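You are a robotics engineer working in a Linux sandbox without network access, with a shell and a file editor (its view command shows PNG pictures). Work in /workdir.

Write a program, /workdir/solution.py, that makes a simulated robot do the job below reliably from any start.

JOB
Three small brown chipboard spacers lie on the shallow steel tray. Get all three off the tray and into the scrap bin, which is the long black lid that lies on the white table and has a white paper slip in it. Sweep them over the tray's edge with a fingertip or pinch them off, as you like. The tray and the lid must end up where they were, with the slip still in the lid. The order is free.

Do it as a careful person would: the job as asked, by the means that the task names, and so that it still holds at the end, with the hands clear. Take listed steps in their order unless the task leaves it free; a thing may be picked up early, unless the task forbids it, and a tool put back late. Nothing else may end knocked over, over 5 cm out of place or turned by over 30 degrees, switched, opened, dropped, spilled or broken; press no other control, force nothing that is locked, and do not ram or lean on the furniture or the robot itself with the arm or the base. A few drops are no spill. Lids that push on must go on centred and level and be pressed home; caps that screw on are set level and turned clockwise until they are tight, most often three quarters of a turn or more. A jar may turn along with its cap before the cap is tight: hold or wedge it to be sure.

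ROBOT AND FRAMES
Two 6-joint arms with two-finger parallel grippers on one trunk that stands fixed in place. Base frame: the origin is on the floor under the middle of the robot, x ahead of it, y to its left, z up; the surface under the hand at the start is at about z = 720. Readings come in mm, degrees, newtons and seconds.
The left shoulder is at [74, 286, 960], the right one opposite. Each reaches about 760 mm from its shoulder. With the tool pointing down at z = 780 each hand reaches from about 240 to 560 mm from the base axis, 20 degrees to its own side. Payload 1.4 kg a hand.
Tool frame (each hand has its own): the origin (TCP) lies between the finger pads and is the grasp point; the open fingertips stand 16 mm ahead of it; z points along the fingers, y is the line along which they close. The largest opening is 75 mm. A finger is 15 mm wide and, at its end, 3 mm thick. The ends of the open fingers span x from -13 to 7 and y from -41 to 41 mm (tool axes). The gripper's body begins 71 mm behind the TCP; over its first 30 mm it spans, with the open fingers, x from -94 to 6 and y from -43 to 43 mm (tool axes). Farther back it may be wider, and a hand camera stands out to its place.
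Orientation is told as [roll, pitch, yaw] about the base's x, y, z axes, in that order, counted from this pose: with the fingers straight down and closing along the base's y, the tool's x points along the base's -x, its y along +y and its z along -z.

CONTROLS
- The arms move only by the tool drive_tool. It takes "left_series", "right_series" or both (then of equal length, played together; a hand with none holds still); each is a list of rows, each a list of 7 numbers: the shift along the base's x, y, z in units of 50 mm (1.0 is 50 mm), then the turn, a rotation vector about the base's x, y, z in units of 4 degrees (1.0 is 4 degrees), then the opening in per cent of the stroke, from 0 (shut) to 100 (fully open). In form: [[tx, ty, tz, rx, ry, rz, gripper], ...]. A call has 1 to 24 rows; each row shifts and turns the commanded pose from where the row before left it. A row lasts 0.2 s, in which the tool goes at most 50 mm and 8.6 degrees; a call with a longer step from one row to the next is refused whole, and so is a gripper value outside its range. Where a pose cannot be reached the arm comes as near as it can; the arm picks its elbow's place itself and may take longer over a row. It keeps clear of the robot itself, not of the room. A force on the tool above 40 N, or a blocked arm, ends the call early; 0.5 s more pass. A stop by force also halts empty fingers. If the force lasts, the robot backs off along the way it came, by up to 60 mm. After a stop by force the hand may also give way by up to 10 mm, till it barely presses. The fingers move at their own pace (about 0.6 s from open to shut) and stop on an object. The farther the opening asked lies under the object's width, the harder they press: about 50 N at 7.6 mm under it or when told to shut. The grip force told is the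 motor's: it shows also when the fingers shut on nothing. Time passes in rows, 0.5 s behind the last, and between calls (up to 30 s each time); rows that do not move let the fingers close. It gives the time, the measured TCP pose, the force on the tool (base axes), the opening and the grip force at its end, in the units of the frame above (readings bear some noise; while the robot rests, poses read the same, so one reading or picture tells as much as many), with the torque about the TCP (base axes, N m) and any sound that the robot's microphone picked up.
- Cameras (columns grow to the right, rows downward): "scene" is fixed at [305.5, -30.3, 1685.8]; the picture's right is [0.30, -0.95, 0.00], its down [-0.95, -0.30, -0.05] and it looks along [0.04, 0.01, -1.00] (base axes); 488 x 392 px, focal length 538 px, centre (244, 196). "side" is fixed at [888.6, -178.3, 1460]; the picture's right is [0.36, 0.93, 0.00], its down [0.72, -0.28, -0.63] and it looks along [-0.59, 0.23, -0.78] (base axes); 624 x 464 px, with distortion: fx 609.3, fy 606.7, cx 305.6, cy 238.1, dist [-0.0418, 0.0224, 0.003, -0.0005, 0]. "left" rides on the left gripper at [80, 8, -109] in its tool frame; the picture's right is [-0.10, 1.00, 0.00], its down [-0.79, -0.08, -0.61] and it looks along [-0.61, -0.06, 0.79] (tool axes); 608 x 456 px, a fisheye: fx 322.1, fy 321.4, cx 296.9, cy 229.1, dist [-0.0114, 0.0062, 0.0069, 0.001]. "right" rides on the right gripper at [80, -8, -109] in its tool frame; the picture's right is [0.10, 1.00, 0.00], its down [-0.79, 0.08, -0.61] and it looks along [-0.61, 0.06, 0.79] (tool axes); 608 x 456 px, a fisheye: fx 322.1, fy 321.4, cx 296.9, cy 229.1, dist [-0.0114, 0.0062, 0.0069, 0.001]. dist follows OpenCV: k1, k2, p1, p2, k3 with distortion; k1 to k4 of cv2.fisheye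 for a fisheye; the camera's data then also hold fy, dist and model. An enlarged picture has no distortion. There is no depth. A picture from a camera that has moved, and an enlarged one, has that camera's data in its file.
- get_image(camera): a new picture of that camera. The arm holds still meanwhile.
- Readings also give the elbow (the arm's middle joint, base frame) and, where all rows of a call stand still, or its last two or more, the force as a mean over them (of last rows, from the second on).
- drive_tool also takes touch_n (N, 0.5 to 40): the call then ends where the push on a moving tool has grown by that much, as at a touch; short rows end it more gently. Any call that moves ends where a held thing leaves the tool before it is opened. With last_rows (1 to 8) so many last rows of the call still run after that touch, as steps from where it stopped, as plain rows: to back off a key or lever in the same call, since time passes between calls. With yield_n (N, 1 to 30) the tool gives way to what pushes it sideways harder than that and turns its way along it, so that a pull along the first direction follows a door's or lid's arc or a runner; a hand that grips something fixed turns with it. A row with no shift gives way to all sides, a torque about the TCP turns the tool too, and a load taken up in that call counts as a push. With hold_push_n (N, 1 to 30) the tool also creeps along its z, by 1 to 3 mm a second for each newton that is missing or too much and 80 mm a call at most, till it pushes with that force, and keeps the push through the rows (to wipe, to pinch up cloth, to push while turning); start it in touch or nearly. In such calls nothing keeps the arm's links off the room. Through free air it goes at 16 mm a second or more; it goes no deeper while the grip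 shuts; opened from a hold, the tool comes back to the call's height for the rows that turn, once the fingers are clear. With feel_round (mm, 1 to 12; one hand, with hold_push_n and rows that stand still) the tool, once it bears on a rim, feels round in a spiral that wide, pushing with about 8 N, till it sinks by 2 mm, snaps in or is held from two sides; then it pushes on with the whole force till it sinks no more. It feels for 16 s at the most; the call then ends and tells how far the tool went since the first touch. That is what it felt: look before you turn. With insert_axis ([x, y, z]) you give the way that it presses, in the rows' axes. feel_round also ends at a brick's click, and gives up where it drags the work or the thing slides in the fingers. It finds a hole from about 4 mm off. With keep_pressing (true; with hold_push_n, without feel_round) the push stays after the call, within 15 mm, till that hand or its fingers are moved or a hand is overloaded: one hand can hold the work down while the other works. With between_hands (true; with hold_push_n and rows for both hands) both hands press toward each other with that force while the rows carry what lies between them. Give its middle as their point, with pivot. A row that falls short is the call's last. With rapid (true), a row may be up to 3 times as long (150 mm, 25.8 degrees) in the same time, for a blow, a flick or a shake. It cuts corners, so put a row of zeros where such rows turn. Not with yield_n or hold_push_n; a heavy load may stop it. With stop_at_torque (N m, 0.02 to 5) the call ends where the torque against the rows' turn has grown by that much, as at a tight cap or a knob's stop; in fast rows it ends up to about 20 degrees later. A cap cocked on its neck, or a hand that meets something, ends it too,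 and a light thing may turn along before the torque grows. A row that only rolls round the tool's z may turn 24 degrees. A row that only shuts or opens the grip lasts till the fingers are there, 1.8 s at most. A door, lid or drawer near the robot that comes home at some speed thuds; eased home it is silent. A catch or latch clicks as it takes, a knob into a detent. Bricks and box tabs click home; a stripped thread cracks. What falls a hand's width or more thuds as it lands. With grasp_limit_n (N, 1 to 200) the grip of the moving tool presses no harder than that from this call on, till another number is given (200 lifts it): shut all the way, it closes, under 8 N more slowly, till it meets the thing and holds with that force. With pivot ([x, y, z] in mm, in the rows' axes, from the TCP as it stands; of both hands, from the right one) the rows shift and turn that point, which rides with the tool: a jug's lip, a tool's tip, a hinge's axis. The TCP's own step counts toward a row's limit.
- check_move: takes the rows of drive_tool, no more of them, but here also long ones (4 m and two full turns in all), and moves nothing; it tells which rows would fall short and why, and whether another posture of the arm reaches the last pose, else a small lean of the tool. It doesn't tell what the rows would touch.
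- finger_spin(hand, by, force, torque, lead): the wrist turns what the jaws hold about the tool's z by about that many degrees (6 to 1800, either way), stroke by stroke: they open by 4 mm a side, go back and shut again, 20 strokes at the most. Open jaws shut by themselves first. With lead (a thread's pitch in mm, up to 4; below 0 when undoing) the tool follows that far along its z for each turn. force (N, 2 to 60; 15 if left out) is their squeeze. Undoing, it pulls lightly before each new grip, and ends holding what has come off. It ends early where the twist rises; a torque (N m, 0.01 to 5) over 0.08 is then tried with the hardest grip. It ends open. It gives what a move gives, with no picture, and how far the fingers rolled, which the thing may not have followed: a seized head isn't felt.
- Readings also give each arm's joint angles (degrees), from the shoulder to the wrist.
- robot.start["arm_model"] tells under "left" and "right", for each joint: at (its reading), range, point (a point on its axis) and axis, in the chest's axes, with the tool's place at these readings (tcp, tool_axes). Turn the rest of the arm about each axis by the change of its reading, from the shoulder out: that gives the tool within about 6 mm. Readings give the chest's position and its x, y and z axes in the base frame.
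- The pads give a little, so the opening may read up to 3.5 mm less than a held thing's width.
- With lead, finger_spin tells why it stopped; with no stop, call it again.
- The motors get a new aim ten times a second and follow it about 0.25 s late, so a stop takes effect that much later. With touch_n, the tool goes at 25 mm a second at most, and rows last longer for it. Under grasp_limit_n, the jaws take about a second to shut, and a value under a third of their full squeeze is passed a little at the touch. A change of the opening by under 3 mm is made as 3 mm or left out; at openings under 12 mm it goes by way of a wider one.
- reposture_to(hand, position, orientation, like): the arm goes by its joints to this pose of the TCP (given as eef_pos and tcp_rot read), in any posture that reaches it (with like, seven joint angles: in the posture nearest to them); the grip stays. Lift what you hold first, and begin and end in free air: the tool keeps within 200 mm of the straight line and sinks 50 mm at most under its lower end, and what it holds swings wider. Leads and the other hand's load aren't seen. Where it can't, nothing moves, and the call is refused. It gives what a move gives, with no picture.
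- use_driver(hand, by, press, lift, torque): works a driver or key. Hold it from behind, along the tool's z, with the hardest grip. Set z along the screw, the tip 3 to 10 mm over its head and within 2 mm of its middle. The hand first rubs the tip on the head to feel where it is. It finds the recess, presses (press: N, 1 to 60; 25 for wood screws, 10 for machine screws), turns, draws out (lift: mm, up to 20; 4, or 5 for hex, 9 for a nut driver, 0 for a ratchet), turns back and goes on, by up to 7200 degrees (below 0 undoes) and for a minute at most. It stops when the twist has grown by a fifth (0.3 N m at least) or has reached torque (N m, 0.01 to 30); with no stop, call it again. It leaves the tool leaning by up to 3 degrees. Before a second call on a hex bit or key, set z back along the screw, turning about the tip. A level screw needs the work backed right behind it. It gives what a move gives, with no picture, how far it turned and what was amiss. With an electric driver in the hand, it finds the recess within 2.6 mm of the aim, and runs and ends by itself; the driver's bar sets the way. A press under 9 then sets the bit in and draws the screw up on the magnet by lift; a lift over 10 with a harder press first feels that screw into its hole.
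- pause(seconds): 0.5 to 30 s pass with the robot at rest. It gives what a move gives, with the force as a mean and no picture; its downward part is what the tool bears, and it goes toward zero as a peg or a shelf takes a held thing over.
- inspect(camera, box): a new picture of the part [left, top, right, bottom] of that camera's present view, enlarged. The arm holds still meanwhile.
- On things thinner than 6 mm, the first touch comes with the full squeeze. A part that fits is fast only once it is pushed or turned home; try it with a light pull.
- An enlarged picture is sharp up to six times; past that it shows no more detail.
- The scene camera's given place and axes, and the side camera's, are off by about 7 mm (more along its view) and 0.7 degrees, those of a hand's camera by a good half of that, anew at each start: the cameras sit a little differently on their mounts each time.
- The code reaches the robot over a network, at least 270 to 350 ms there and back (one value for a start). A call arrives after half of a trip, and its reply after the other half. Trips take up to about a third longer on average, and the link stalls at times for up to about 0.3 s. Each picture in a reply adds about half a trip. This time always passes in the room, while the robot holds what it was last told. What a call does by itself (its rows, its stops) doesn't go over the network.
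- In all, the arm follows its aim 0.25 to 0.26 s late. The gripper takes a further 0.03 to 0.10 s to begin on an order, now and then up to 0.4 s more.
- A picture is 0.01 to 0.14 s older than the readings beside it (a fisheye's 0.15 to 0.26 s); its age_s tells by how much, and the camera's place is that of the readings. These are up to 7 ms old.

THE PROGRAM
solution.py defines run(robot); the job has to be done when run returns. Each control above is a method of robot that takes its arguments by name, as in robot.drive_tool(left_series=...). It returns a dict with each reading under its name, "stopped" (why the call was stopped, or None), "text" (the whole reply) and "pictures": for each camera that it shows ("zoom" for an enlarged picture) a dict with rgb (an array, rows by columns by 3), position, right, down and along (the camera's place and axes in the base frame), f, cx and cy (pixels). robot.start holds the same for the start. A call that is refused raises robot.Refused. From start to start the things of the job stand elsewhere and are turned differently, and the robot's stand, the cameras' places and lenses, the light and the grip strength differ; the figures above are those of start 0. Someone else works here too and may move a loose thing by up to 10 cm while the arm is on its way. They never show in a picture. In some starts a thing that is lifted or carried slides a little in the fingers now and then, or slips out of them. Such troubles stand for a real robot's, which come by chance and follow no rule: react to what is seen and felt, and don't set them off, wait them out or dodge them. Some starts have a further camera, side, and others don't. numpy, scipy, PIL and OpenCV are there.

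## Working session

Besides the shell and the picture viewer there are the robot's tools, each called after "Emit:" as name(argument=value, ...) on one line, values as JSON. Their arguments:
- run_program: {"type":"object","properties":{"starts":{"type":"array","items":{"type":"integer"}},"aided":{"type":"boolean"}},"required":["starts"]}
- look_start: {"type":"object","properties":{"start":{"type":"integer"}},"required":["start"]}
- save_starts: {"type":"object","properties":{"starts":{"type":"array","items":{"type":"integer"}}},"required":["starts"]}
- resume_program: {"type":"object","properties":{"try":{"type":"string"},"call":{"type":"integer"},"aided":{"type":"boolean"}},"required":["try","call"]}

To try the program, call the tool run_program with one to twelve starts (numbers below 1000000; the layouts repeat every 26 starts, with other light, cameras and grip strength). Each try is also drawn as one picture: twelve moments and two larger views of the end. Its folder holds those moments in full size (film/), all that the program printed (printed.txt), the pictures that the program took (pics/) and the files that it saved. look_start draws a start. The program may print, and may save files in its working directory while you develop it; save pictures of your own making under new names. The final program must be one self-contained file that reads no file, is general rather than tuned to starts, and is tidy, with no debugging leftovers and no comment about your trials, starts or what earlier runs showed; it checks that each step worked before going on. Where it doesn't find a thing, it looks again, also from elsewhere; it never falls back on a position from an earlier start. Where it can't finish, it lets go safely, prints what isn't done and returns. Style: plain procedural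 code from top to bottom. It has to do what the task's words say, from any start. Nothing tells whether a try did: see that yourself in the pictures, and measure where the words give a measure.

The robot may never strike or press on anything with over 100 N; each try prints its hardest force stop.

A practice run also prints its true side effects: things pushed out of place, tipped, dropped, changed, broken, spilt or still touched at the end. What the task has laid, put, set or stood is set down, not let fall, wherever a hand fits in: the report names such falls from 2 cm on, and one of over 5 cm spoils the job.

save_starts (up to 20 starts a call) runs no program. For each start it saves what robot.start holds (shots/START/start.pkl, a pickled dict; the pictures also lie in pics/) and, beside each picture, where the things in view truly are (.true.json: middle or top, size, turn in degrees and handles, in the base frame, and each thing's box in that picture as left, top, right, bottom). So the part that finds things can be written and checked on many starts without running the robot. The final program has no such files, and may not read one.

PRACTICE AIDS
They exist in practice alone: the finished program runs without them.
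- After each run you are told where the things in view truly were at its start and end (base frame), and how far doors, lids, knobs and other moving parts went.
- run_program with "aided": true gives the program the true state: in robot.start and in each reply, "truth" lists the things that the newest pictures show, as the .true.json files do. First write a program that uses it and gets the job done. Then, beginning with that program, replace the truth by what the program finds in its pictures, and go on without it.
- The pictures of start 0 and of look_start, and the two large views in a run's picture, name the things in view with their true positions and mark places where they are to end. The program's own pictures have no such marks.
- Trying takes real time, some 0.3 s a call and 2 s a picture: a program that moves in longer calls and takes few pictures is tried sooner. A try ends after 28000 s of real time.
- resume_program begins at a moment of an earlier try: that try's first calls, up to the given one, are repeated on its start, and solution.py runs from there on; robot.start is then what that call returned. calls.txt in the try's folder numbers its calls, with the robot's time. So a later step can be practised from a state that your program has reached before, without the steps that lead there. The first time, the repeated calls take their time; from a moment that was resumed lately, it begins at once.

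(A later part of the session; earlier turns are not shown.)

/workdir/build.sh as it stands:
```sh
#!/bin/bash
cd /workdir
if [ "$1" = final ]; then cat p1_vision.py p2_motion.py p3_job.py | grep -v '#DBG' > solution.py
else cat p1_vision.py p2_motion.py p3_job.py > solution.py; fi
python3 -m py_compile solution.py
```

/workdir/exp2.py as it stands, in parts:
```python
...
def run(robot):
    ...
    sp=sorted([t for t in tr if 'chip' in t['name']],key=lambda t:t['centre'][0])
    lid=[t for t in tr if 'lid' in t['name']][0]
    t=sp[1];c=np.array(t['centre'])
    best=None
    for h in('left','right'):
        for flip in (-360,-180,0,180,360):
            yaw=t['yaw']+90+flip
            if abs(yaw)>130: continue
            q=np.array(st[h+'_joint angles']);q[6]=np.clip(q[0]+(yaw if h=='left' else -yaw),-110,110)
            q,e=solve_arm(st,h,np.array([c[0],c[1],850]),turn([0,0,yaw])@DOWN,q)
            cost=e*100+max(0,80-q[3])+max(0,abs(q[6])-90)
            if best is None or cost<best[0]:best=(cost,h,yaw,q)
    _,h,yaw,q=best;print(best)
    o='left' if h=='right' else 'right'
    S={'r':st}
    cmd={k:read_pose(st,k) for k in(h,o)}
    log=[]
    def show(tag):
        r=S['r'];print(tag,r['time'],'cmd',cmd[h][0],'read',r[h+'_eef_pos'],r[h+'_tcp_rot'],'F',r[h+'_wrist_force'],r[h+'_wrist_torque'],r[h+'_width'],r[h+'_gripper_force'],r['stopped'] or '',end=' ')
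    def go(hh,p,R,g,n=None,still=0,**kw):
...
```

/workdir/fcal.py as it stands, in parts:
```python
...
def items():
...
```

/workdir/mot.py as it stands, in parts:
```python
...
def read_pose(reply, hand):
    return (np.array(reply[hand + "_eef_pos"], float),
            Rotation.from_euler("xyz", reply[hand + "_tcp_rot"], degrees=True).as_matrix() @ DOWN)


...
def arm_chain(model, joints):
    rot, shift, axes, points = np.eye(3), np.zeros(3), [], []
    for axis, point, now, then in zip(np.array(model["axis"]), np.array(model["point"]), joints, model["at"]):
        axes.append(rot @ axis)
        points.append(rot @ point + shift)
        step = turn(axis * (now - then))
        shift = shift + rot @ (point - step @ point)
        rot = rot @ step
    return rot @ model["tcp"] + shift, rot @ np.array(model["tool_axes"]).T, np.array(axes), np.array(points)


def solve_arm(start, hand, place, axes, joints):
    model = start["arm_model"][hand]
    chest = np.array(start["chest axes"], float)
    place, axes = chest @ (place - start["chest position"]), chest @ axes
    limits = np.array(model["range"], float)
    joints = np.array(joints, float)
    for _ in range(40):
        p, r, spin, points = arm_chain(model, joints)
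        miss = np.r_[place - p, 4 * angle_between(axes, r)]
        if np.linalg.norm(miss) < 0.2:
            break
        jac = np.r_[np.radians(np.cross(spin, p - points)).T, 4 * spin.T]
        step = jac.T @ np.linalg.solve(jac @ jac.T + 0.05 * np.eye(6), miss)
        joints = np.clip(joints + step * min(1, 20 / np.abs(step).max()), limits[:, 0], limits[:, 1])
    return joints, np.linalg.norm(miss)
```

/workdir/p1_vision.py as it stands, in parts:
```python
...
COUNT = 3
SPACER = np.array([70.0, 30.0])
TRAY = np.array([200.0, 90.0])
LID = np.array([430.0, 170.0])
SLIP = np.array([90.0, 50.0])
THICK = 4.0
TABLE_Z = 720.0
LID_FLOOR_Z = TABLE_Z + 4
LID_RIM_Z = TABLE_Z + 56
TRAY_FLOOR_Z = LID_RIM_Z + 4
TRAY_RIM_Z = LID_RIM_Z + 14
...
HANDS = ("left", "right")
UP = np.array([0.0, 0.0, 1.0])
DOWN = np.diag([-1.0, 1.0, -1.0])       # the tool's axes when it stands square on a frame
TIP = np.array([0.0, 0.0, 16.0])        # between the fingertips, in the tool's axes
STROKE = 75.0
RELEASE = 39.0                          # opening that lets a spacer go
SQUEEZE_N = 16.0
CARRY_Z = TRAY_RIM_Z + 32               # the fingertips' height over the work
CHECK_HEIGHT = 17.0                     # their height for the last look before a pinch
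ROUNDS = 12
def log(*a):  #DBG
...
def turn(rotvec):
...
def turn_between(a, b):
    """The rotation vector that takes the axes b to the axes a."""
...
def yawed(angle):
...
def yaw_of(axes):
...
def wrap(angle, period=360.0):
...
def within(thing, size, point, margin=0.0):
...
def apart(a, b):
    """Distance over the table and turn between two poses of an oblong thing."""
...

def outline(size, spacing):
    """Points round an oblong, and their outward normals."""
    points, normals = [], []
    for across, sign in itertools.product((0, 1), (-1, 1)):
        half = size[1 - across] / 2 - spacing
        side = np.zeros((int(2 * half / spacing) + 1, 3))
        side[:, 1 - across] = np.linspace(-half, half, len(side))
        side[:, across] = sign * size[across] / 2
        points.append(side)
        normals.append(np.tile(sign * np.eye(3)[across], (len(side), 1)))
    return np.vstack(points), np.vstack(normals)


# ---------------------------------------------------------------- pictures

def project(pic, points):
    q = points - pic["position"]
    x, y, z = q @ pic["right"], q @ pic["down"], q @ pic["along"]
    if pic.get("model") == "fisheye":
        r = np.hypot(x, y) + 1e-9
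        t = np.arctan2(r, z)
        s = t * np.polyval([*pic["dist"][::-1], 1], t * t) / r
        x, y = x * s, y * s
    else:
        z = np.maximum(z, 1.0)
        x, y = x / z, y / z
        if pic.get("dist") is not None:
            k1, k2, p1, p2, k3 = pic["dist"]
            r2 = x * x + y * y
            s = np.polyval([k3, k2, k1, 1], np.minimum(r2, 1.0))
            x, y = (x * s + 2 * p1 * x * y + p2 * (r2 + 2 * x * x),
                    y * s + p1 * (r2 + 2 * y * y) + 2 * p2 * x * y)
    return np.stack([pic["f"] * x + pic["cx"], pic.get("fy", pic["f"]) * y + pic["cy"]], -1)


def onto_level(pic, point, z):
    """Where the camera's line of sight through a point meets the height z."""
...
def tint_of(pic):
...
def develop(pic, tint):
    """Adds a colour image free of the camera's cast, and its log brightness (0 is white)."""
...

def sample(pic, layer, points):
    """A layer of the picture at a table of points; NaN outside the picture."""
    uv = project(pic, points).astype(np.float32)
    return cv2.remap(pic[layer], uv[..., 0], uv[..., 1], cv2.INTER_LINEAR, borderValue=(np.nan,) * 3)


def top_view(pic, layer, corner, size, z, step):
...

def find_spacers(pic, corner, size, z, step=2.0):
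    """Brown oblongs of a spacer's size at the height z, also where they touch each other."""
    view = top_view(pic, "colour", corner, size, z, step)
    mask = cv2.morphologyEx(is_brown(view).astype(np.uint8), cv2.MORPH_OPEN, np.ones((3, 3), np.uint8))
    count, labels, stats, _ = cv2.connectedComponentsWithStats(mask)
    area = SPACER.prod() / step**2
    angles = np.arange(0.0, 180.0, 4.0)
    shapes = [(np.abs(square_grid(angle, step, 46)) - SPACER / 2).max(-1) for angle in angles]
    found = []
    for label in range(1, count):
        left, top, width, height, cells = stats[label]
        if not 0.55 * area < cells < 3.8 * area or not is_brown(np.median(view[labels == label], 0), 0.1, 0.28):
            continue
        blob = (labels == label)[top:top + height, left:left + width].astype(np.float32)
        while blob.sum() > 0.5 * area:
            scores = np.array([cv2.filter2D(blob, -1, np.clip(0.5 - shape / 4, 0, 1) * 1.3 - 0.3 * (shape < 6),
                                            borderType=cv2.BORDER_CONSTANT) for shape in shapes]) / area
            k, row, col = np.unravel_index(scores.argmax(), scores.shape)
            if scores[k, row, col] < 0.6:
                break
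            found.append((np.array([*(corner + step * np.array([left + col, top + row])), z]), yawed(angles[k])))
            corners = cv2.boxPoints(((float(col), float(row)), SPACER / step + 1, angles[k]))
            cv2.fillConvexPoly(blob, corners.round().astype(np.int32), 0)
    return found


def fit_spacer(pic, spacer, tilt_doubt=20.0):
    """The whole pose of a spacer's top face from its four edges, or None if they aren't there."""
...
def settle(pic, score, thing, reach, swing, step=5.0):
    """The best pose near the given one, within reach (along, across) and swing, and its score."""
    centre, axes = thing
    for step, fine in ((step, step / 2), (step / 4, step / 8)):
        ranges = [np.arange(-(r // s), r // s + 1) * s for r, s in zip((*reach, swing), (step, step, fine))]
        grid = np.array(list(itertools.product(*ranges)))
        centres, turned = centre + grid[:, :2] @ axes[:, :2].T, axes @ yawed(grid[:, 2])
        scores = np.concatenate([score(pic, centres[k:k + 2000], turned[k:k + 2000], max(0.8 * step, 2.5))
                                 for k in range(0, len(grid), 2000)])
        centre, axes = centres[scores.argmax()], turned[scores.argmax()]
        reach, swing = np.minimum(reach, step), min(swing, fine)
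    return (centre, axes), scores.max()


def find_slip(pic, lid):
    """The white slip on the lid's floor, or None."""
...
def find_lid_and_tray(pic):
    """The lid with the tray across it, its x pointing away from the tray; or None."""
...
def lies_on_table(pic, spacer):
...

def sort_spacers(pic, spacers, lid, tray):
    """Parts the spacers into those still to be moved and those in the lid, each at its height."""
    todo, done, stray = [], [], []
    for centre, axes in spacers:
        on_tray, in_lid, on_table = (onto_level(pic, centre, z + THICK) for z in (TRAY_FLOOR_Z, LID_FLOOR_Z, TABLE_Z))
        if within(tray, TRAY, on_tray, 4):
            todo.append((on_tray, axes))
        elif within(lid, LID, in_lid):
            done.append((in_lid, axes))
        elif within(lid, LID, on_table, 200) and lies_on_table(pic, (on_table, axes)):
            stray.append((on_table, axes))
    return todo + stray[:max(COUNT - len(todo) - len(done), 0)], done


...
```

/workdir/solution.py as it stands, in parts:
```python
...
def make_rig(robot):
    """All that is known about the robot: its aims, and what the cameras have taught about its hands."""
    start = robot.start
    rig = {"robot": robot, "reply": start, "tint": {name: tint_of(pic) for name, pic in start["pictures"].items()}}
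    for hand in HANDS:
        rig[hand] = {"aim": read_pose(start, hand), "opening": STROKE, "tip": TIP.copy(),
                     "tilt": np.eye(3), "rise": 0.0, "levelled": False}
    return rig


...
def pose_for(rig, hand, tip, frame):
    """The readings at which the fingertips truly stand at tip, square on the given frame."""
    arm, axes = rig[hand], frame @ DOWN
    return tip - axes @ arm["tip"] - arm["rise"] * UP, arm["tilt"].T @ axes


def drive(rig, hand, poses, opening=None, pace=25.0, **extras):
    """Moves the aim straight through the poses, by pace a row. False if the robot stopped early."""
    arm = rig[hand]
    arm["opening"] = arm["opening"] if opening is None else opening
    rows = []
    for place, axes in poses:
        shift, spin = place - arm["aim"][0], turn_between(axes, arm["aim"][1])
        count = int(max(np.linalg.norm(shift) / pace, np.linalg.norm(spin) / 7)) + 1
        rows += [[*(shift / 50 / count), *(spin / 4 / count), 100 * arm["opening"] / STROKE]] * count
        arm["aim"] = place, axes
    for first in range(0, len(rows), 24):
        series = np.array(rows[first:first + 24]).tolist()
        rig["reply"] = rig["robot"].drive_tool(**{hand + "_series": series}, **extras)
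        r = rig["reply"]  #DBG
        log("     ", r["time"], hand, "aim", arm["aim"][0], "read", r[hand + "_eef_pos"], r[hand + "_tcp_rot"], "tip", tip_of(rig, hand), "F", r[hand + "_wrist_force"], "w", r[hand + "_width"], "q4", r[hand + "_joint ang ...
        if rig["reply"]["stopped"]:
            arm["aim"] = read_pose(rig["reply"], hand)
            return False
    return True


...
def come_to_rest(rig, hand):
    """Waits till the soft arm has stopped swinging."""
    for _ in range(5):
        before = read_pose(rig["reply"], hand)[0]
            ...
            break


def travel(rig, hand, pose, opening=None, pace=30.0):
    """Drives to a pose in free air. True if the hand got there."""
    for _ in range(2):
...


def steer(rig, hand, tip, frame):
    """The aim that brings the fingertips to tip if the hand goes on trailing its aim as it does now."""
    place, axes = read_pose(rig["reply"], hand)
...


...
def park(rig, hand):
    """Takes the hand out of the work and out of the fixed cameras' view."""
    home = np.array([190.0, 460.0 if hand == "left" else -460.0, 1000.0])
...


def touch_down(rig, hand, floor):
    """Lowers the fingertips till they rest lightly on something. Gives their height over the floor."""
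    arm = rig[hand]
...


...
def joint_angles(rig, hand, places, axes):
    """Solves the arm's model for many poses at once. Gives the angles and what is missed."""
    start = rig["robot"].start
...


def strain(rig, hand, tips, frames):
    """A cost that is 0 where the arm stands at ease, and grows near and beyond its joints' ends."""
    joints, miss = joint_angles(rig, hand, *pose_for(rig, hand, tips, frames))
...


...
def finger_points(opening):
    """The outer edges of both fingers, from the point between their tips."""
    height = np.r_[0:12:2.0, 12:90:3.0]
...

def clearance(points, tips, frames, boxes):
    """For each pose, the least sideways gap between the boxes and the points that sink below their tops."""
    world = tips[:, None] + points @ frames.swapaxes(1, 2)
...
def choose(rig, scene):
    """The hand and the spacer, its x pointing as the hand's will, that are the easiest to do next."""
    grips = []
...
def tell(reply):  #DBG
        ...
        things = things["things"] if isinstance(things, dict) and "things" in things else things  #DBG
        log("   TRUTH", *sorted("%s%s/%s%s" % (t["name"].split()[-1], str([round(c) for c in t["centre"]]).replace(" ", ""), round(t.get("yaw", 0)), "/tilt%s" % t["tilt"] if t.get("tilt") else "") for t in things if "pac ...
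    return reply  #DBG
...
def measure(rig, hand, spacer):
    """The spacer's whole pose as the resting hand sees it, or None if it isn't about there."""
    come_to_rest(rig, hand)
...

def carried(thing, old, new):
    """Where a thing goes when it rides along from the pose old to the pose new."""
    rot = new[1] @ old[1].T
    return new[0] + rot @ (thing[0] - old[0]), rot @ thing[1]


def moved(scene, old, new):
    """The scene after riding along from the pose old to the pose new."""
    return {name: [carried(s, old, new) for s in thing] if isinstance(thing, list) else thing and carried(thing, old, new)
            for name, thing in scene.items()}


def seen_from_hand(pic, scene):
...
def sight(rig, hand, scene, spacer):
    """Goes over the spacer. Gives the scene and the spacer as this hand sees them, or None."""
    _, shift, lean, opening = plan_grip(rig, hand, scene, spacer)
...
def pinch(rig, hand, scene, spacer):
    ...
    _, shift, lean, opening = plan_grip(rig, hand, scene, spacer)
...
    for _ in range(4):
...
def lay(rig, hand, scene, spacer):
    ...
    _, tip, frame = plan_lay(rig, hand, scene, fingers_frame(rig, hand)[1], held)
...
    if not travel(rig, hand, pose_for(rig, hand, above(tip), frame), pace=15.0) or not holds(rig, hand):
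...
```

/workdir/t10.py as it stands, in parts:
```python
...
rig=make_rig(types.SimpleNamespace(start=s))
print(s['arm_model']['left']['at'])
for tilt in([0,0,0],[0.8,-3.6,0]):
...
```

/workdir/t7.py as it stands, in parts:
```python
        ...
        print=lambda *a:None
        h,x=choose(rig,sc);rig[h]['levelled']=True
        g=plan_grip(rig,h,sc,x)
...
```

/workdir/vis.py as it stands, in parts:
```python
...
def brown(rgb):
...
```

```bash
cd /workdir && mkdir -p old && cp p1_vision.py p2_motion.py p3_job.py old/ && python3 - <<'E'
def sub(f,a,b):
    s=open(f).read(); assert s.count(a)==1,(f,a,s.count(a)); open(f,'w').write(s.replace(a,b))
f='p1_vision.py'
sub(f,'''CHECK_HEIGHT = 17.0 ''','''CHECK_HEIGHT = 16.0 ''')
sub(f,'''def outline(size, spacing):''','''def carried(thing, old, new):
    """Where a thing goes when it rides along from the pose old to the pose new."""
    rot = new[1] @ old[1].T
    return new[0] + rot @ (thing[0] - old[0]), rot @ thing[1]


def options(*ranges):
    """Every combination of the values, one array for each range."""
    return np.array(list(itertools.product(*ranges)), float).T


def outline(size, spacing):''')
sub(f,'''def sample(pic, layer, points):
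    """A layer of the picture at a table of points; NaN outside the picture."""
    uv = project(pic, points).astype(np.float32)
    return cv2.remap(pic[layer], uv[..., 0], uv[..., 1], cv2.INTER_LINEAR, borderValue=(np.nan,) * 3)
''','''def pixels(pic, layer, uv):
    """A layer of the picture at a table of pixels; NaN outside the picture."""
    uv = uv.astype(np.float32)
    return cv2.remap(pic[layer], uv[..., 0], uv[..., 1], cv2.INTER_LINEAR, borderValue=(np.nan,) * 3)


def sample(pic, layer, points):
    return pixels(pic, layer, project(pic, points))


def camera_axes(pic):
    return np.array([pic["right"], pic["down"], pic["along"]])
''')
sub(f,'''def find_spacers(pic, corner, size, z, step=2.0):
    """Brown oblongs of a spacer's size at the height z, also where they touch each other."""
    view = top_view(pic, "colour", corner, size, z, step)
''','''def mount_error(pic, tool, opening):
    """How far a hand's camera sits from its given place, along its own axes, by the fingers' outline."""
    height = np.arange(2, 46, 2.0)
    one, z = np.ones_like(height), TIP[2] - height
    outer = np.stack([6.6 * one, opening / 2 + np.interp(height, (0, 28, 46), (2, 7, 14.5)), z], 1)
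    inner = np.stack([-np.interp(height, (0, 12, 46), (3.6, 15.3, 36.5)), opening / 2 * one, z], 1)
    edges = tool[0] + np.array([outer, inner, outer * [1, -1, 1], inner * [1, -1, 1]]) @ tool[1].T
    error = np.zeros(3)
    for reach, step, probe in ((12, 1.0, 2.0), (1, 0.25, 1.0)):
        line = np.arange(-reach, reach + step, step)
        errors = error + options(line, line, 2 * line).T
        uv = project(pic, edges - (errors @ camera_axes(pic))[:, None, None])
        tangent = np.gradient(uv, axis=2)
        across = probe * tangent[..., ::-1] * [1, -1] / np.linalg.norm(tangent, axis=-1, keepdims=True)
        sides = [np.log(pixels(pic, "colour", (uv + sign * across).reshape(len(uv), -1, 2)) + 15) for sign in (1, -1)]
        contrast = np.nan_to_num(np.abs(sides[0] - sides[1]).max(-1))
        error = errors[(contrast / (contrast + 0.5)).mean(1).argmax()]
    return error


def find_spacers(pic, around, reach, z, step=2.0):
    """Brown oblongs of a spacer's size at the height z, also where they touch each other."""
    corner = around[:2] - reach
    view = top_view(pic, "colour", corner, (2 * reach, 2 * reach), z, step)
''')
sub(f,'''        grid = np.array(list(itertools.product(*ranges)))
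''','''        grid = options(*ranges).T
''')
s=open(f).read()
s=s[:s.index('def sort_spacers')]+'''def spacers_on_tray(pic, tray):
    """The spacers on the tray whose edges show as well as their colour, for glare may look brown."""
    guesses = find_spacers(pic, tray[0], 140, TRAY_FLOOR_Z + THICK)
    fits = [fit_spacer(pic, guess, 0.5) for guess in guesses if within(tray, TRAY, guess[0], 4)]
    log("   on tray", len(guesses), [f is not None for f in fits], [round(f[0][2]) for f in fits if f])  #DBG
    return [(onto_level(pic, centre, TRAY_FLOOR_Z + THICK), yawed(yaw_of(axes))) for centre, axes in filter(None, fits)]


def spacers_off_tray(pic, lid, tray):
    """The spacers in the lid, and those that lie on the table near it."""
    done, strays = [], []
    for centre, axes in find_spacers(pic, lid[0], 420, LID_FLOOR_Z + THICK):
        on_table = onto_level(pic, centre, TABLE_Z + THICK), axes
        if within(tray, TRAY, onto_level(pic, centre, TRAY_RIM_Z)):
            continue
        if within(lid, LID, centre):
            done.append((centre, axes))
        elif within(lid, LID, centre, 200) and lies_on_table(pic, on_table) and fit_spacer(pic, on_table, 0.5):
            strays.append(on_table)
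    return done, strays
'''
open(f,'w').write(s)
E
cat > p2_motion.py <<'E'


# ---------------------------------------------------------------- the arms

def read_pose(reply, hand):
    return (np.array(reply[hand + "_eef_pos"], float),
            Rotation.from_euler("xyz", reply[hand + "_tcp_rot"], degrees=True).as_matrix() @ DOWN)


def make_rig(robot):
    """All that is known about the robot: its aims, and what the cameras have taught about its hands."""
    start = robot.start
    rig = {"robot": robot, "reply": start, "tint": {name: tint_of(pic) for name, pic in start["pictures"].items()}}
    for hand in HANDS:
        pose, pic = read_pose(start, hand), develop(start["pictures"][hand], rig["tint"][hand])
        rig[hand] = {"aim": pose, "opening": STROKE, "mount": mount_error(pic, pose, start[hand + "_width"]),
                     "tilt": np.eye(3), "rise": 0.0, "levelled": False}
        log("mount", hand, rig[hand]["mount"])  #DBG
    return rig


def true_pose(rig, hand):
    place, axes = read_pose(rig["reply"], hand)
    return place + rig[hand]["rise"] * UP, rig[hand]["tilt"] @ axes


def tip_of(rig, hand):
    place, axes = true_pose(rig, hand)
    return place + axes @ TIP


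def pose_for(rig, hand, tip, frame):
    """The readings at which the fingertips truly stand at tip, square on the given frame."""
    arm, axes = rig[hand], frame @ DOWN
    return tip - axes @ TIP - arm["rise"] * UP, arm["tilt"].T @ axes


def raised(pose, height):
    return pose[0] + height * UP, pose[1]


def joint_angles(rig, hand, places, axes):
    """Solves the arm's model for many poses at once. Gives the angles and what is missed."""
    start = rig["robot"].start
    model, chest = start["arm_model"][hand], np.array(start["chest axes"], float)
    places, axes = (places - start["chest position"]) @ chest.T, chest @ axes
    limits = np.array(model["range"], float)
    joints = np.tile(np.array(model["at"], float), (len(places), 1))
    joints[:, 6] += yaw_of(axes @ DOWN) * model["axis"][6][2]
    for _ in range(18):
        rot, shift = np.tile(np.eye(3), (len(places), 1, 1)), np.zeros(places.shape)
        spins, points = [], []
        for k, (axis, point) in enumerate(zip(np.array(model["axis"]), np.array(model["point"]))):
            spins.append(rot @ axis)
            points.append(rot @ point + shift)
            rot = rot @ turn(np.outer(joints[:, k] - model["at"][k], axis))
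            shift = points[-1] - rot @ point
        tcp = rot @ model["tcp"] + shift
        miss = np.hstack([places - tcp, 4 * turn_between(axes, rot @ np.array(model["tool_axes"]).T)])
        slopes = np.stack([np.hstack([np.radians(np.cross(s, tcp - p)), 4 * s]) for s, p in zip(spins, points)], 1)
        step = (slopes @ np.linalg.solve(slopes.swapaxes(1, 2) @ slopes + 0.05 * np.eye(6), miss[..., None]))[..., 0]
        joints += step * np.minimum(1, 20 / (np.abs(step).max(1, keepdims=True) + 1e-9))
        joints = np.clip(joints, limits[:, 0], limits[:, 1])
    return joints, np.linalg.norm(miss, axis=1)


def strain(rig, hand, poses):
    """A cost that is 0 where the arm stands at ease, and grows near and beyond its joints' ends."""
    joints, miss = joint_angles(rig, hand, *poses)
    limits = np.array(rig["robot"].start["arm_model"][hand]["range"], float)
    room = np.minimum(joints - limits[:, 0], limits[:, 1] - joints)
    wanted = np.array([10, 10, 0, 48, 12, 10, 18])
    tight = np.maximum(wanted - room, 0) / np.maximum(wanted, 1)
    return 40 * (tight**2).sum(1) + 10 * np.maximum(miss - 1, 0) + 100 * (np.abs(yaw_of(poses[1] @ DOWN)) > 170)


def outward_axis(rig, hand, point):
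    """The level axis about which a turn points the fingers away from the shoulder."""
    start = rig["robot"].start
    shoulder = start["chest position"] + np.array(start["arm_model"][hand]["point"][0]) @ start["chest axes"]
    axis = np.cross(point - shoulder, UP)
    return axis / np.linalg.norm(axis)


def eased(rig, hand, pose):
    """The pose, leaned about the fingertips away from the shoulder as far as the arm's reach asks."""
    leans = np.arange(0.0, 22.0, 3.0)
    axes = turn(np.outer(leans, outward_axis(rig, hand, pose[0]))) @ pose[1]
    places = pose[0] + (pose[1] - axes) @ TIP
    best = (strain(rig, hand, (places, axes)) + leans).argmin()
    return places[best], axes[best]


def drive(rig, hand, poses, opening=None, pace=25.0, **extras):
    """Moves the aim straight through the poses, by pace a row. False if the robot stopped early."""
    arm = rig[hand]
    arm["opening"] = arm["opening"] if opening is None else opening
    rows = []
    for place, axes in poses:
        shift, spin = place - arm["aim"][0], turn_between(axes, arm["aim"][1])
        count = int(max(np.linalg.norm(shift) / pace, np.linalg.norm(spin) / min(pace / 3, 7))) + 1
        rows += [[*(shift / 50 / count), *(spin / 4 / count), 100 * arm["opening"] / STROKE]] * count
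        arm["aim"] = place, axes
    for first in range(0, len(rows), 24):
        series = np.array(rows[first:first + 24]).tolist()
        rig["reply"] = rig["robot"].drive_tool(**{hand + "_series": series}, **extras)
        r = rig["reply"]  #DBG
        log("     ", r["time"], hand, "aim", arm["aim"][0], "read", r[hand + "_eef_pos"], r[hand + "_tcp_rot"], "tip", tip_of(rig, hand), "F", r[hand + "_wrist_force"], "w", r[hand + "_width"], "q4", *r[hand + "_joint angles"][3:5], r["stopped"] or "", [l for l in r["text"].split("\n") if not l.startswith(("left", "right", "chest", "time", "stopped"))] or "")  #DBG
        if rig["reply"]["stopped"]:
            arm["aim"] = read_pose(rig["reply"], hand)
            return False
    return True


def come_to_rest(rig, hand):
    """Waits till the soft arm has stopped swinging."""
    for _ in range(5):
        before = read_pose(rig["reply"], hand)[0]
        rig["reply"] = rig["robot"].pause(seconds=0.5)
        if np.linalg.norm(read_pose(rig["reply"], hand)[0] - before) < 0.5:
            break


def travel(rig, hand, pose, opening=None, pace=30.0):
    """Drives to a pose in free air. True if the hand got there."""
    for _ in range(2):
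        if not drive(rig, hand, [pose], opening, pace):
            break
        place, axes = read_pose(rig["reply"], hand)
        if np.linalg.norm(place - pose[0]) < 22 and np.linalg.norm(turn_between(axes, pose[1])) < 6:
            return True
        rig[hand]["aim"] = place, axes
    return False


def hover(rig, hand, tip, frame):
    """The aim for waiting over tip at the carrying height."""
    return eased(rig, hand, pose_for(rig, hand, np.array([*tip[:2], CARRY_Z]), frame))


def steer(rig, hand, tip, frame):
    """The aim that brings the fingertips to tip if the hand goes on trailing its aim as it does now."""
    place, axes = read_pose(rig["reply"], hand)
    want, aim = pose_for(rig, hand, tip, frame), rig[hand]["aim"]
    return aim[0] + want[0] - place, want[1] @ axes.T @ aim[1]


def rise_clear(rig, hand):
    """Lifts the fingertips straight up till they are well above the tray. True if they are."""
    for _ in range(3):
        lacking, aim = CARRY_Z - tip_of(rig, hand)[2], rig[hand]["aim"]
        if lacking < 8:
            break
        trailing = max(aim[0][2] - read_pose(rig["reply"], hand)[0][2], 10)
        height = read_pose(rig["reply"], hand)[0][2] + lacking + trailing
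        drive(rig, hand, [eased(rig, hand, raised(aim, height - aim[0][2]))], pace=12.0)
    return tip_of(rig, hand)[2] > CARRY_Z - 8


def park(rig, hand):
    """Takes the hand out of the work and out of the fixed cameras' view."""
    home = np.array([190.0, 460.0 if hand == "left" else -460.0, 1000.0])
    for _ in range(2):
        if np.linalg.norm(rig[hand]["aim"][0] - home) > 1:
            rise_clear(rig, hand)
            travel(rig, hand, (home, DOWN), STROKE, 40.0)


def touch_down(rig, hand, floor):
    """Lowers the fingertips till they rest lightly on something. Gives their height over the floor."""
    arm = rig[hand]
    going = drive(rig, hand, [raised(arm["aim"], floor - 3 - tip_of(rig, hand)[2])], pace=4.0)
    for _ in range(5):
        before = tip_of(rig, hand)[2]
        going = going and before < floor + 6 and drive(rig, hand, [raised(arm["aim"], -4)], pace=2.5)
        if not going or before - tip_of(rig, hand)[2] < 1:
            break
    drive(rig, hand, [raised(arm["aim"], 3)])
    return tip_of(rig, hand)[2] - floor


def holds(rig, hand):
    return -2.5 < rig["reply"][hand + "_width"] - SPACER[1] < 3


def let_go(rig, hand):
    if rig[hand]["opening"] < RELEASE:
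        drive(rig, hand, [rig[hand]["aim"]], RELEASE)


# ---------------------------------------------------------------- choosing where to grip and to lay

def walls_of(thing, size, width, top):
    boxes = []
    for across, sign in itertools.product((0, 1), (-1, 1)):
        box = size.copy()
        box[across] = width
        boxes.append((thing[0] + sign * (size[across] - width) / 2 * thing[1][:, across], thing[1], box, top))
    return boxes


def fixed_boxes(scene):
    """The lid's walls and the tray, as upright boxes (centre, axes, size, top)."""
    return (walls_of(scene["lid"], LID, 4, LID_RIM_Z) + walls_of(scene["tray"], TRAY, 5, TRAY_RIM_Z)
            + [(*scene["tray"], TRAY, LID_RIM_Z - 4)])


def finger_points(opening):
    """The outer edges of both fingers, from the point between their tips."""
    height = np.r_[0:12:2.0, 12:90:3.0]
    slanted = np.interp(height, (0, 45, 58, 64), (6, 51, 75, 97))
    side = opening / 2 + np.interp(height, (0, 30, 52, 82), (3, 9, 18, 27))
    return np.vstack([np.stack([x, sign * side, height], 1)
                      for x in (slanted, np.full_like(height, -8)) for sign in (-1, 1)])


def clearance(points, tips, frames, boxes):
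    """For each pose, the least sideways gap between the boxes and the points that sink below their tops."""
    world = tips[:, None] + points @ frames.swapaxes(1, 2)
    gaps = np.full(len(tips), np.inf)
    for centre, axes, size, top in boxes:
        local, low = (world - centre) @ axes[:, :2], world[..., 2:] < top
        least, most = np.where(low, local, np.inf).min(1), np.where(low, local, -np.inf).max(1)
        gaps = np.minimum(gaps, np.maximum(least - size / 2, -size / 2 - most).max(1))
    return gaps


def grip_pose(spacer, shift, lean):
    """Tip and frame for a pinch that is shifted along the spacer and leaned (a turn in its axes)."""
    centre, axes = spacer
    return centre + np.multiply.outer(shift, axes[:, 0]) - THICK * axes[:, 2], axes @ turn(lean)


def plan_grip(rig, hand, scene, spacer):
    """The best (cost, shift, lean, opening) for a pinch across the spacer."""
    shift, roll, pitch = options((0, -10, 10, -20, 20), (0, 2, 4, 6), np.arange(-20, 21, 5))
    lean = np.stack([roll * np.sign(outward_axis(rig, hand, spacer[0]) @ spacer[1][:, 0]), pitch, 0 * roll], 1)
    tips, frames = grip_pose(spacer, shift, lean)
    effort = (0.3 * np.abs(shift) + 0.7 * np.abs(pitch) + 2 * roll**2
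              + strain(rig, hand, pose_for(rig, hand, tips + CHECK_HEIGHT * UP, frames)))
    boxes = fixed_boxes(scene) + [(*s, SPACER, s[0][2] + 1) for s in scene["todo"] if apart(s, spacer)[0] > 12]
    plans = []
    for opening in (54.0, 50.0, 46.0, 42.0, 38.0):
        room = np.minimum(clearance(finger_points(opening), tips, frames, boxes), (opening - SPACER[1]) / 2)
        costs = effort + 2 * np.maximum(12 - room, 0) + 6 * np.maximum(5 - room, 0)
        plans.append((costs.min(), shift[costs.argmin()], lean[costs.argmin()], opening))
    return min(plans, key=lambda plan: plan[0])


def plan_lay(rig, hand, scene, spacer, grip):
    """The best (cost, tip, frame) for laying down in the lid a spacer that is pinched at the pose grip."""
    lid = scene["lid"]
    held = carried(spacer, grip, (np.zeros(3), np.eye(3)))
    along, across, swing, lean = options(np.arange(-180, 181, 12), np.arange(-36, 37, 12),
                                         (0, -20, 20, -45, 45), (0, -8, 8, -16, 16))
    heading = yaw_of(spacer[1]) + wrap(yaw_of(lid[1]) - yaw_of(spacer[1]), 180) + swing
    frames = yawed(heading) @ turn(np.outer(lean, (0, 1, 0))) @ held[1].T
    underside = held[0] + (outline(SPACER, 5.0)[0] - THICK * UP) @ held[1].T
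    tips = lid[0] + np.outer(along, lid[1][:, 0]) + np.outer(across, lid[1][:, 1])
    tips[:, 2] = LID_FLOOR_Z - np.minimum((frames[:, 2] @ underside.T).min(1), 0)
    walls = clearance(np.vstack([finger_points(RELEASE), underside]), tips, frames, fixed_boxes(scene))
    keep = np.argsort(-walls)[:max((walls > 5).sum(), 50)]
    tips, frames, walls, across, swing, lean = (a[keep] for a in (tips, frames, walls, across, swing, lean))
    flat = [(*s, SPACER, LID_RIM_Z) for s in scene["done"]] + [(*s, SLIP, LID_RIM_Z) for s in scene["slips"]]
    beside = clearance(underside * [1, 1.4, 1], tips, frames, flat)
    costs = (np.maximum(20 - walls, 0) + 4 * np.maximum(10 - walls, 0) + 1.5 * np.clip(9 - beside, 0, 20)
             + 0.1 * np.abs(np.abs(across) - 24) + 0.15 * np.abs(swing) + 0.7 * np.abs(lean)
             + 0.03 * np.linalg.norm((tips - scene["tray"][0])[:, :2], axis=1)
             + strain(rig, hand, pose_for(rig, hand, tips + 12 * UP, frames)))
    return costs.min(), tips[costs.argmin()], frames[costs.argmin()]


def choose(rig, scene, failures):
    """The hand and the spacer, its x pointing as the hand's will, that are the easiest to do next."""
    grips = []
    for hand, (centre, axes), flip in itertools.product(HANDS, scene["todo"], (0.0, 180.0)):
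        spacer = centre, axes @ yawed(flip)
        cost, shift, lean, _ = plan_grip(rig, hand, scene, spacer)
        cost += sum(20 for used, (place, turned) in failures
                    if used == hand and np.linalg.norm(place - centre) < 12 and turned[:, 0] @ spacer[1][:, 0] > 0.9)
        grips.append((cost + 4 * (not rig[hand]["levelled"]), hand, spacer, grip_pose(spacer, shift, lean)))
    best = np.inf, None, None
    for cost, hand, spacer, grip in sorted(grips, key=lambda choice: choice[0])[:4]:
        if cost < best[0]:
            log("   option", hand, spacer[0], round(yaw_of(spacer[1])), round(cost, 1))  #DBG
            cost += plan_lay(rig, hand, scene, spacer, grip)[0]
            best = min(best, (cost, hand, spacer), key=lambda choice: choice[0])
    return best[1:]
E
cat > p3_job.py <<'E'


# ---------------------------------------------------------------- looking

def tell(reply):  #DBG
    if "truth" in reply:  #DBG
        things = reply["truth"]  #DBG
        things = things["things"] if isinstance(things, dict) and "things" in things else things  #DBG
        log("   TRUTH", *sorted("%s%s/%s%s" % (t["name"].split()[-1], str([round(c) for c in t["centre"]]).replace(" ", ""), round(t.get("yaw", 0)), "/tilt%s" % t["tilt"] if t.get("tilt") else "") for t in things if "pack" not in t["name"]))  #DBG
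def corrected(rig, camera, pic):
    """The picture, with a hand camera's pose put right for its mount and for the arm's known error."""
    if camera not in HANDS:
        return pic
    place, arm = read_pose(rig["reply"], camera)[0], rig[camera]
    lever = pic["position"] + arm["mount"] @ camera_axes(pic) - place
    return dict(pic, position=place + arm["rise"] * UP + arm["tilt"] @ lever,
                **{name: arm["tilt"] @ pic[name] for name in ("right", "down", "along")})


def take(rig, camera):
    reply = rig["robot"].get_image(camera=camera)
    tell(reply)  #DBG
    return corrected(rig, camera, develop(reply["pictures"][camera], rig["tint"][camera]))


def close_up(rig, camera, thing, size):
    """An enlarged picture, with an exposure of its own, of an oblong of that size round the thing."""
    start = rig["robot"].start
    lens = start["pictures"][camera]
    if camera in HANDS:
        lens = dict(lens, position=lens["position"] + rig[camera]["mount"] @ camera_axes(lens))
        thing = carried(thing, true_pose(rig, camera), read_pose(start, camera))
    uv = project(lens, thing[0] + outline(size, 5.0)[0] @ thing[1].T)
    last = np.array(lens["rgb"].shape[1::-1]) - 1
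    first = np.clip(uv.min(0), 0, last - 60)
    box = np.r_[first, np.clip(uv.max(0), first + 60, last)].astype(int)
    pic = rig["robot"].inspect(camera=camera, box=box.tolist())["pictures"]["zoom"]
    return corrected(rig, camera, develop(pic, rig["tint"][camera]))


def read_scene(rig, camera, known):
    """Lid, tray, slips, spacers to move (todo) and spacers in the lid (done), or None."""
    pic = take(rig, camera)
    pair = find_lid_and_tray(pic) or known and find_again(pic, known)
    if not pair:
        return None
    lid, tray = pair
    todo = spacers_on_tray(close_up(rig, camera, tray, TRAY + 30), tray)
    done, strays = spacers_off_tray(pic, lid, tray)
    return {"camera": camera, "lid": lid, "tray": tray, "slips": list(filter(None, [find_slip(pic, lid)])),
            "todo": todo + strays[:max(COUNT - len(todo) - len(done), 0)], "done": done}


def find_again(pic, scene):
    """Lid and tray, if the picture shows the tray near to where the scene has it; else None."""
    tray, rim = settle(pic, tray_score, scene["tray"], (45, 45), 7.5)
    log("   again: tray", np.round(apart(tray, scene["tray"]), 1), round(rim, 2))  #DBG
    return ((scene["lid"][0] + tray[0] - scene["tray"][0], scene["lid"][1]), tray) if rim > 0.65 else None


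def viewpoints(rig):
    """Gives camera after camera to look with: the fixed ones, then the hands' from over the table."""
    for hand in HANDS:
        park(rig, hand)
    yield from (name for name in ("scene", "side") if name in rig["tint"])
    for hand, sign in zip(HANDS, (1, -1)):
        for x, y in ((250, 240), (300, 60), (380, 240)):
            if travel(rig, hand, (np.array([x, sign * y, 980.0]), DOWN), STROKE):
                come_to_rest(rig, hand)
                yield hand
        park(rig, hand)


def survey(rig, known, laid):
    """The best reading of the scene, from as many places as it takes to account for all spacers."""
    def count(scene):
        return len(scene["todo"]) + max(len(scene["done"]), laid)

    best = None
    for camera in viewpoints(rig):
        scene = read_scene(rig, camera, best or known)
        if scene and (best is None or count(scene) > count(best)):
            best = scene
        if best and (best["todo"] or count(best) >= COUNT):
            break
    for hand in HANDS:
        park(rig, hand)
    return best


def measure(rig, hand, spacer):
    """The spacer's whole pose as the resting hand sees it, or None if it isn't about there."""
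    return fit_spacer(close_up(rig, hand, spacer, SPACER + 24), spacer)


def correct_arm(rig, hand, spacer, rotvec, top):
    """Learns that the hand is turned by rotvec more than was thought, and that the spacer is at the height top."""
    arm, place = rig[hand], true_pose(rig, hand)[0]
    centre, axes = carried(spacer, (place, np.eye(3)), (place, turn(rotvec)))
    arm.update(tilt=turn(rotvec) @ arm["tilt"], rise=arm["rise"] + top - centre[2], levelled=True)
    return np.array([*centre[:2], top]), axes


def shifted(scene, shift):
    """The scene, moved over the table."""
    def move(thing):
        return thing[0] + shift * [1, 1, 0], thing[1]

    return dict(scene, **{name: move(scene[name]) for name in ("lid", "tray")},
                **{name: list(map(move, scene[name])) for name in ("slips", "todo", "done")})


# ---------------------------------------------------------------- the job

def sight(rig, hand, scene, spacer):
    """Goes over the spacer. Gives the scene and the spacer as this hand sees them, or None."""
    _, shift, lean, opening = plan_grip(rig, hand, scene, spacer)
    if not travel(rig, hand, hover(rig, hand, *grip_pose(spacer, shift, lean)), opening):
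        return None
    come_to_rest(rig, hand)
    view, found = close_up(rig, hand, spacer, SPACER + 80), None
    for centre, axes in sorted(find_spacers(view, spacer[0], 110, spacer[0][2]), key=lambda s: apart(s, spacer)[0]):
        guess = centre, yawed(yaw_of(spacer[1]) + wrap(yaw_of(axes) - yaw_of(spacer[1]), 180))
        if not found and apart(guess, spacer)[0] < 50 and apart(guess, spacer)[1] < 20:
            found = fit_spacer(view, guess, 8.0)
    found = found and measure(rig, hand, found)
    if not found:
        return None
    error = turn_between(spacer[1], found[1])
    log("   found", found[0], "error", error)  #DBG
    if np.linalg.norm(error[:2]) < (3.5 if rig[hand]["levelled"] else 8):
        found = correct_arm(rig, hand, found, error * [1, 1, abs(error[2]) < 9], spacer[0][2])
    offset = found[0] - spacer[0]
    log("   sighted", found[0], "off", offset, "tilt", turn_between(rig[hand]["tilt"], np.eye(3)), "rise", round(rig[hand]["rise"], 1))  #DBG
    if within(scene["tray"], TRAY, spacer[0], 4):
        pair = find_again(take(rig, hand), shifted(scene, offset))
        if not pair:
            return None
        if np.linalg.norm((pair[1][0] - scene["tray"][0] - offset)[:2]) > 10:
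            offset = pair[1][0] - scene["tray"][0]
    return shifted(scene, offset), found


def pinch(rig, hand, spacer, shift, lean, opening):
    """Lines the fingers up with the spacer, lowers them round it and shuts them. True if they hold it."""
    tip, frame = grip_pose(spacer, shift, lean)
    for _ in range(4):
        aim = steer(rig, hand, tip + CHECK_HEIGHT * UP, frame)
        if not drive(rig, hand, [eased(rig, hand, raised(aim, 18)), aim], opening, 7.0):
            return False
        come_to_rest(rig, hand)
        spacer = measure(rig, hand, spacer)
        if spacer is None:
            return False
        tip, frame = grip_pose(spacer, shift, lean)
        off = (tip_of(rig, hand) - tip - (tip_of(rig, hand) - tip)[2] * UP) @ spacer[1]
        twist = turn_between(true_pose(rig, hand)[1], frame @ DOWN) @ spacer[1]
        log("   off", off, round((tip_of(rig, hand) - tip)[2], 1), "twist", twist)  #DBG
        if abs(off[0]) < 6 and abs(off[1]) < (opening - SPACER[1]) / 5 + 0.5 and (np.abs(twist) < (1.2, 3, 3)).all():
            break
    else:
        return False
    height = touch_down(rig, hand, tip[2])
    log("   touch", round(height, 1))  #DBG
    return height < 7 and drive(rig, hand, [rig[hand]["aim"]], 0.0, grasp_limit_n=SQUEEZE_N) and holds(rig, hand)


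def set_down(rig, hand, tip, frame):
    """Lifts the pinched spacer, carries it over tip and lowers it there. True if it rests there."""
    if not (rise_clear(rig, hand) and holds(rig, hand) and travel(rig, hand, hover(rig, hand, tip, frame), pace=18.0)):
        return False
    for height in (h for h in (40, 12) if tip[2] + h < CARRY_Z - 10):
        aim = steer(rig, hand, tip + height * UP, frame)
        if not (holds(rig, hand) and drive(rig, hand, [eased(rig, hand, aim) if height > 12 else aim], pace=10.0)):
            return False
        off = tip_of(rig, hand) - tip - height * UP
        log("   lower", height, off)  #DBG
        if np.linalg.norm(off[:2]) > 12 or off[2] > 14:
            return False
    height = touch_down(rig, hand, tip[2])
    log("   laid", round(height, 1), tip_of(rig, hand) - tip)  #DBG
    return height < 15


def move_spacer(rig, hand, scene, spacer):
    """Takes one spacer into the lid, or back to its place if the way there is blocked. True if it is in."""
    view = sight(rig, hand, scene, spacer)
    if view is None:
        log("FAILED sight")  #DBG
        return False
    scene, spacer = view
    _, shift, lean, opening = plan_grip(rig, hand, scene, spacer)
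    log("   grip plan", round(_, 1), shift, lean, opening)  #DBG
    grip = grip_pose(spacer, shift, lean)
    _, tip, frame = plan_lay(rig, hand, scene, spacer, grip)
    log("   lay plan", round(_, 1), tip, (tip - scene["lid"][0]) @ scene["lid"][1], turn_between(frame, scene["lid"][1]))  #DBG
    pinched = pinch(rig, hand, spacer, shift, lean, opening)
    done = pinched and set_down(rig, hand, tip, frame)
    if not done: log("FAILED", "lay" if pinched else "pinch")  #DBG
    if pinched and not done and holds(rig, hand):
        set_down(rig, hand, *grip)
    let_go(rig, hand)
    return done


def report(first, last, laid):
    """Prints whatever isn't as the job asks."""
    if last is None:
        print("Not done: the lid and the tray can't be found.")
        return
    faults = []
    if last["todo"]:
        faults.append("%d spacer(s) still lie outside the lid" % len(last["todo"]))
    elif max(len(last["done"]), laid) < COUNT:
        faults.append("only %d spacer(s) can be seen in the lid" % len(last["done"]))
    for name in ("lid", "tray"):
        distance, angle = apart(first[name], last[name])
        if first["camera"] == last["camera"] and (distance > 25 or angle > 10):
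            faults.append("the %s has moved by %.0f mm and %.0f degrees" % (name, distance, angle))
    if first["slips"] and not last["slips"]:
        faults.append("the slip can't be seen in the lid")
    print("Not done: " + "; ".join(faults) + "." if faults else "All spacers are in the lid.")


def run(robot):
    np.set_printoptions(precision=1, suppress=True, linewidth=250)  #DBG
    rig = make_rig(robot)
    laid, failures = 0, []
    first = scene = survey(rig, None, laid)
    for _ in range(ROUNDS):
        if scene: log("survey", scene["camera"], "lid", scene["lid"][0], "tray", scene["tray"][0], "slip", len(scene["slips"]), "todo", *[s[0] for s in scene["todo"]], "done", *[s[0] for s in scene["done"]])  #DBG
        if scene is None or not scene["todo"]:
            break
        hand, spacer = choose(rig, scene, failures)
        if move_spacer(rig, hand, scene, spacer):
            laid += 1
        else:
            failures.append((hand, spacer))
        scene = survey(rig, scene, laid)
    report(first, scene, laid)
E
./build.sh && echo ok
```

```text
ok
```

Emit:
run_program(starts=[1054,6259,7300,12505,2095,11], aided=true)

```text
start 1054: the program ran to its end; ended at 562 s after 325 calls; force stops 0; side effects: none; picture: runs/011_start1054/film.png
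truly, at the start (base frame, mm): chipboard offcut middle [323.0, 84.0, 782.0], turned 78.0 degrees; long black lid middle [507.0, 105.0, 748.0], turned 78.0 degrees; chipboard offcut middle [336.0, 143.0, 782.0], turned 78.0 degrees; chipboard offcut middle [349.0, 202.0, 782.0], turned 78.0 degrees; steel glue dish middle [336.0, 143.0, 783.0], turned -12.0 degrees; empty tape core middle [487.0, -220.0, 729.0], turned 90.0 degrees; white paper slip middle [579.0, 141.0, 725.0], its own corners [[618.0, 107.0, 724.0], [628.0, 156.0, 724.0], [540.0, 175.0, 724.0], [530.0, 127.0, 724.0]], 100% lying open
truly, at the end (base frame, mm): chipboard offcut middle [450.0, 152.0, 739.0], turned -28.0 degrees; long black lid middle [507.0, 106.0, 748.0], turned 78.0 degrees; chipboard offcut middle [427.0, 97.0, 726.0], turned 78.0 degrees; chipboard offcut middle [338.0, 195.0, 788.0], turned 75.0 degrees; steel glue dish middle [320.0, 153.0, 783.0], turned -7.0 degrees
Not done: 1 spacer(s) still lie outside the lid.

start 6259: the program ran to its end; ended at 147 s after 81 calls; force stops 0; side effects: none; picture: runs/011_start6259/film.png
truly, at the start (base frame, mm): chipboard offcut middle [467.0, -115.0, 782.0], turned -165.0 degrees; long black lid middle [363.0, 38.0, 748.0], turned -165.0 degrees; chipboard offcut middle [409.0, -131.0, 782.0], turned -165.0 degrees; chipboard offcut middle [351.0, -146.0, 782.0], turned -165.0 degrees; steel glue dish middle [409.0, -131.0, 783.0], turned 105.0 degrees; empty tape core middle [315.0, -270.0, 729.0], turned 90.0 degrees; white paper slip middle [298.0, 85.0, 725.0], its own corners [[310.0, 135.0, 724.0], [262.0, 122.0, 724.0], [285.0, 35.0, 724.0], [334.0, 48.0, 724.0]], 100% lying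 open
truly, at the end (base frame, mm): chipboard offcut middle [409.0, -36.0, 726.0], turned -164.0 degrees; long black lid middle [368.0, 39.0, 748.0], turned -165.0 degrees; chipboard offcut middle [362.0, -49.0, 726.0], turned -164.0 degrees; chipboard offcut middle [393.0, 32.0, 726.0], turned -164.0 degrees; empty tape core middle [315.0, -270.0, 729.0], turned 90.0 degrees; steel glue dish middle [415.0, -130.0, 783.0], turned 105.0 degrees
All spacers are in the lid.

start 7300: the program ran to its end; ended at 181 s after 104 calls; force stops 0; side effects: none; picture: runs/011_start7300/film.png
truly, at the start (base frame, mm): chipboard offcut middle [439.0, 339.0, 782.0], turned 1.0 degrees; long black lid middle [503.0, 166.0, 748.0], turned 1.0 degrees; chipboard offcut middle [499.0, 341.0, 782.0], turned 1.0 degrees; chipboard offcut middle [559.0, 342.0, 782.0], turned 1.0 degrees; steel glue dish middle [499.0, 341.0, 783.0], turned -89.0 degrees; empty tape core middle [450.0, -98.0, 729.0], turned 90.0 degrees; white paper slip middle [555.0, 105.0, 725.0], its own corners [[531.0, 59.0, 724.0], [581.0, 60.0, 724.0], [579.0, 150.0, 724.0], [529.0, 149.0, 724.0]], 100% lying open
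truly, at the end (base frame, mm): chipboard offcut middle [524.0, 236.0, 726.0], turned 1.0 degrees; long black lid middle [503.0, 166.0, 748.0], turned 1.0 degrees; chipboard offcut middle [479.0, 178.0, 726.0], turned 1.0 degrees; chipboard offcut middle [492.0, 88.0, 726.0], turned 1.0 degrees; steel glue dish middle [501.0, 342.0, 783.0], turned -89.0 degrees
All spacers are in the lid.

start 12505: the program ran to its end; ended at 145 s after 77 calls; force stops 0; side effects: none; picture: runs/011_start12505/film.png
truly, at the start (base frame, mm): chipboard offcut middle [304.0, 70.0, 782.0], turned 26.0 degrees; long black lid middle [435.0, -60.0, 748.0], turned 26.0 degrees; chipboard offcut middle [358.0, 97.0, 782.0], turned 26.0 degrees; chipboard offcut middle [412.0, 123.0, 782.0], turned 26.0 degrees; steel glue dish middle [358.0, 97.0, 783.0], turned -64.0 degrees; white paper slip middle [508.0, -94.0, 725.0], its own corners [[506.0, -145.0, 724.0], [550.0, -123.0, 724.0], [511.0, -42.0, 724.0], [466.0, -64.0, 724.0]], 100% lying open
truly, at the end (base frame, mm): chipboard offcut middle [414.0, -87.0, 726.0], turned 27.0 degrees; long black lid middle [435.0, -60.0, 748.0], turned 26.0 degrees; chipboard offcut middle [384.0, -9.0, 726.0], turned 27.0 degrees; chipboard offcut middle [424.0, 14.0, 726.0], turned 27.0 degrees; empty tape core middle [450.0, -414.0, 729.0], turned 90.0 degrees
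All spacers are in the lid.

start 2095: the program ran to its end; ended at 138 s after 77 calls; force stops 0; side effects: none; picture: runs/011_start2095/film.png
truly, at the start (base frame, mm): chipboard offcut middle [265.0, 61.0, 782.0], turned 86.0 degrees; long black lid middle [443.0, 109.0, 748.0], turned 86.0 degrees; chipboard offcut middle [269.0, 120.0, 782.0], turned 86.0 degrees; chipboard offcut middle [272.0, 180.0, 782.0], turned 86.0 degrees; steel glue dish middle [269.0, 120.0, 783.0], turned -4.0 degrees; empty tape core middle [304.0, -270.0, 729.0], turned 90.0 degrees; white paper slip middle [509.0, 156.0, 725.0], its own corners [[552.0, 128.0, 724.0], [555.0, 178.0, 724.0], [465.0, 184.0, 724.0], [462.0, 134.0, 724.0]], 100% lying open
truly, at the end (base frame, mm): chipboard offcut middle [443.0, 87.0, 726.0], turned 85.0 degrees; long black lid middle [443.0, 112.0, 748.0], turned 87.0 degrees; chipboard offcut middle [360.0, 92.0, 726.0], turned 85.0 degrees; chipboard offcut middle [375.0, 138.0, 726.0], turned 86.0 degrees; empty tape core middle [304.0, -270.0, 729.0], turned 90.0 degrees; steel glue dish middle [267.0, 122.0, 783.0], turned -3.0 degrees
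All spacers are in the lid.

start 11: the program ran to its end; ended at 147 s after 72 calls; force stops 0; side effects: none; picture: runs/011_start11/film.png
truly, at the start (base frame, mm): chipboard offcut middle [429.0, -87.0, 782.0], turned 107.0 degrees; long black lid middle [578.0, 22.0, 748.0], turned 107.0 degrees; chipboard offcut middle [411.0, -29.0, 782.0], turned 107.0 degrees; chipboard offcut middle [393.0, 28.0, 782.0], turned 107.0 degrees; steel glue dish middle [411.0, -29.0, 783.0], turned 17.0 degrees; empty tape core middle [450.0, -277.0, 729.0], turned 90.0 degrees; white paper slip middle [623.0, 89.0, 725.0], its own corners [[673.0, 79.0, 724.0], [658.0, 126.0, 724.0], [572.0, 100.0, 724.0], [587.0, 52.0, 724.0]], 100% lying open
truly, at the end (base frame, mm): chipboard offcut middle [587.0, 14.0, 726.0], turned 107.0 degrees; long black lid middle [578.0, 22.0, 748.0], turned 107.0 degrees; chipboard offcut middle [501.0, 28.0, 726.0], turned 106.0 degrees; chipboard offcut middle [512.0, -17.0, 726.0], turned 107.0 degrees; empty tape core middle [450.0, -277.0, 729.0], turned 90.0 degrees
All spacers are in the lid.
```

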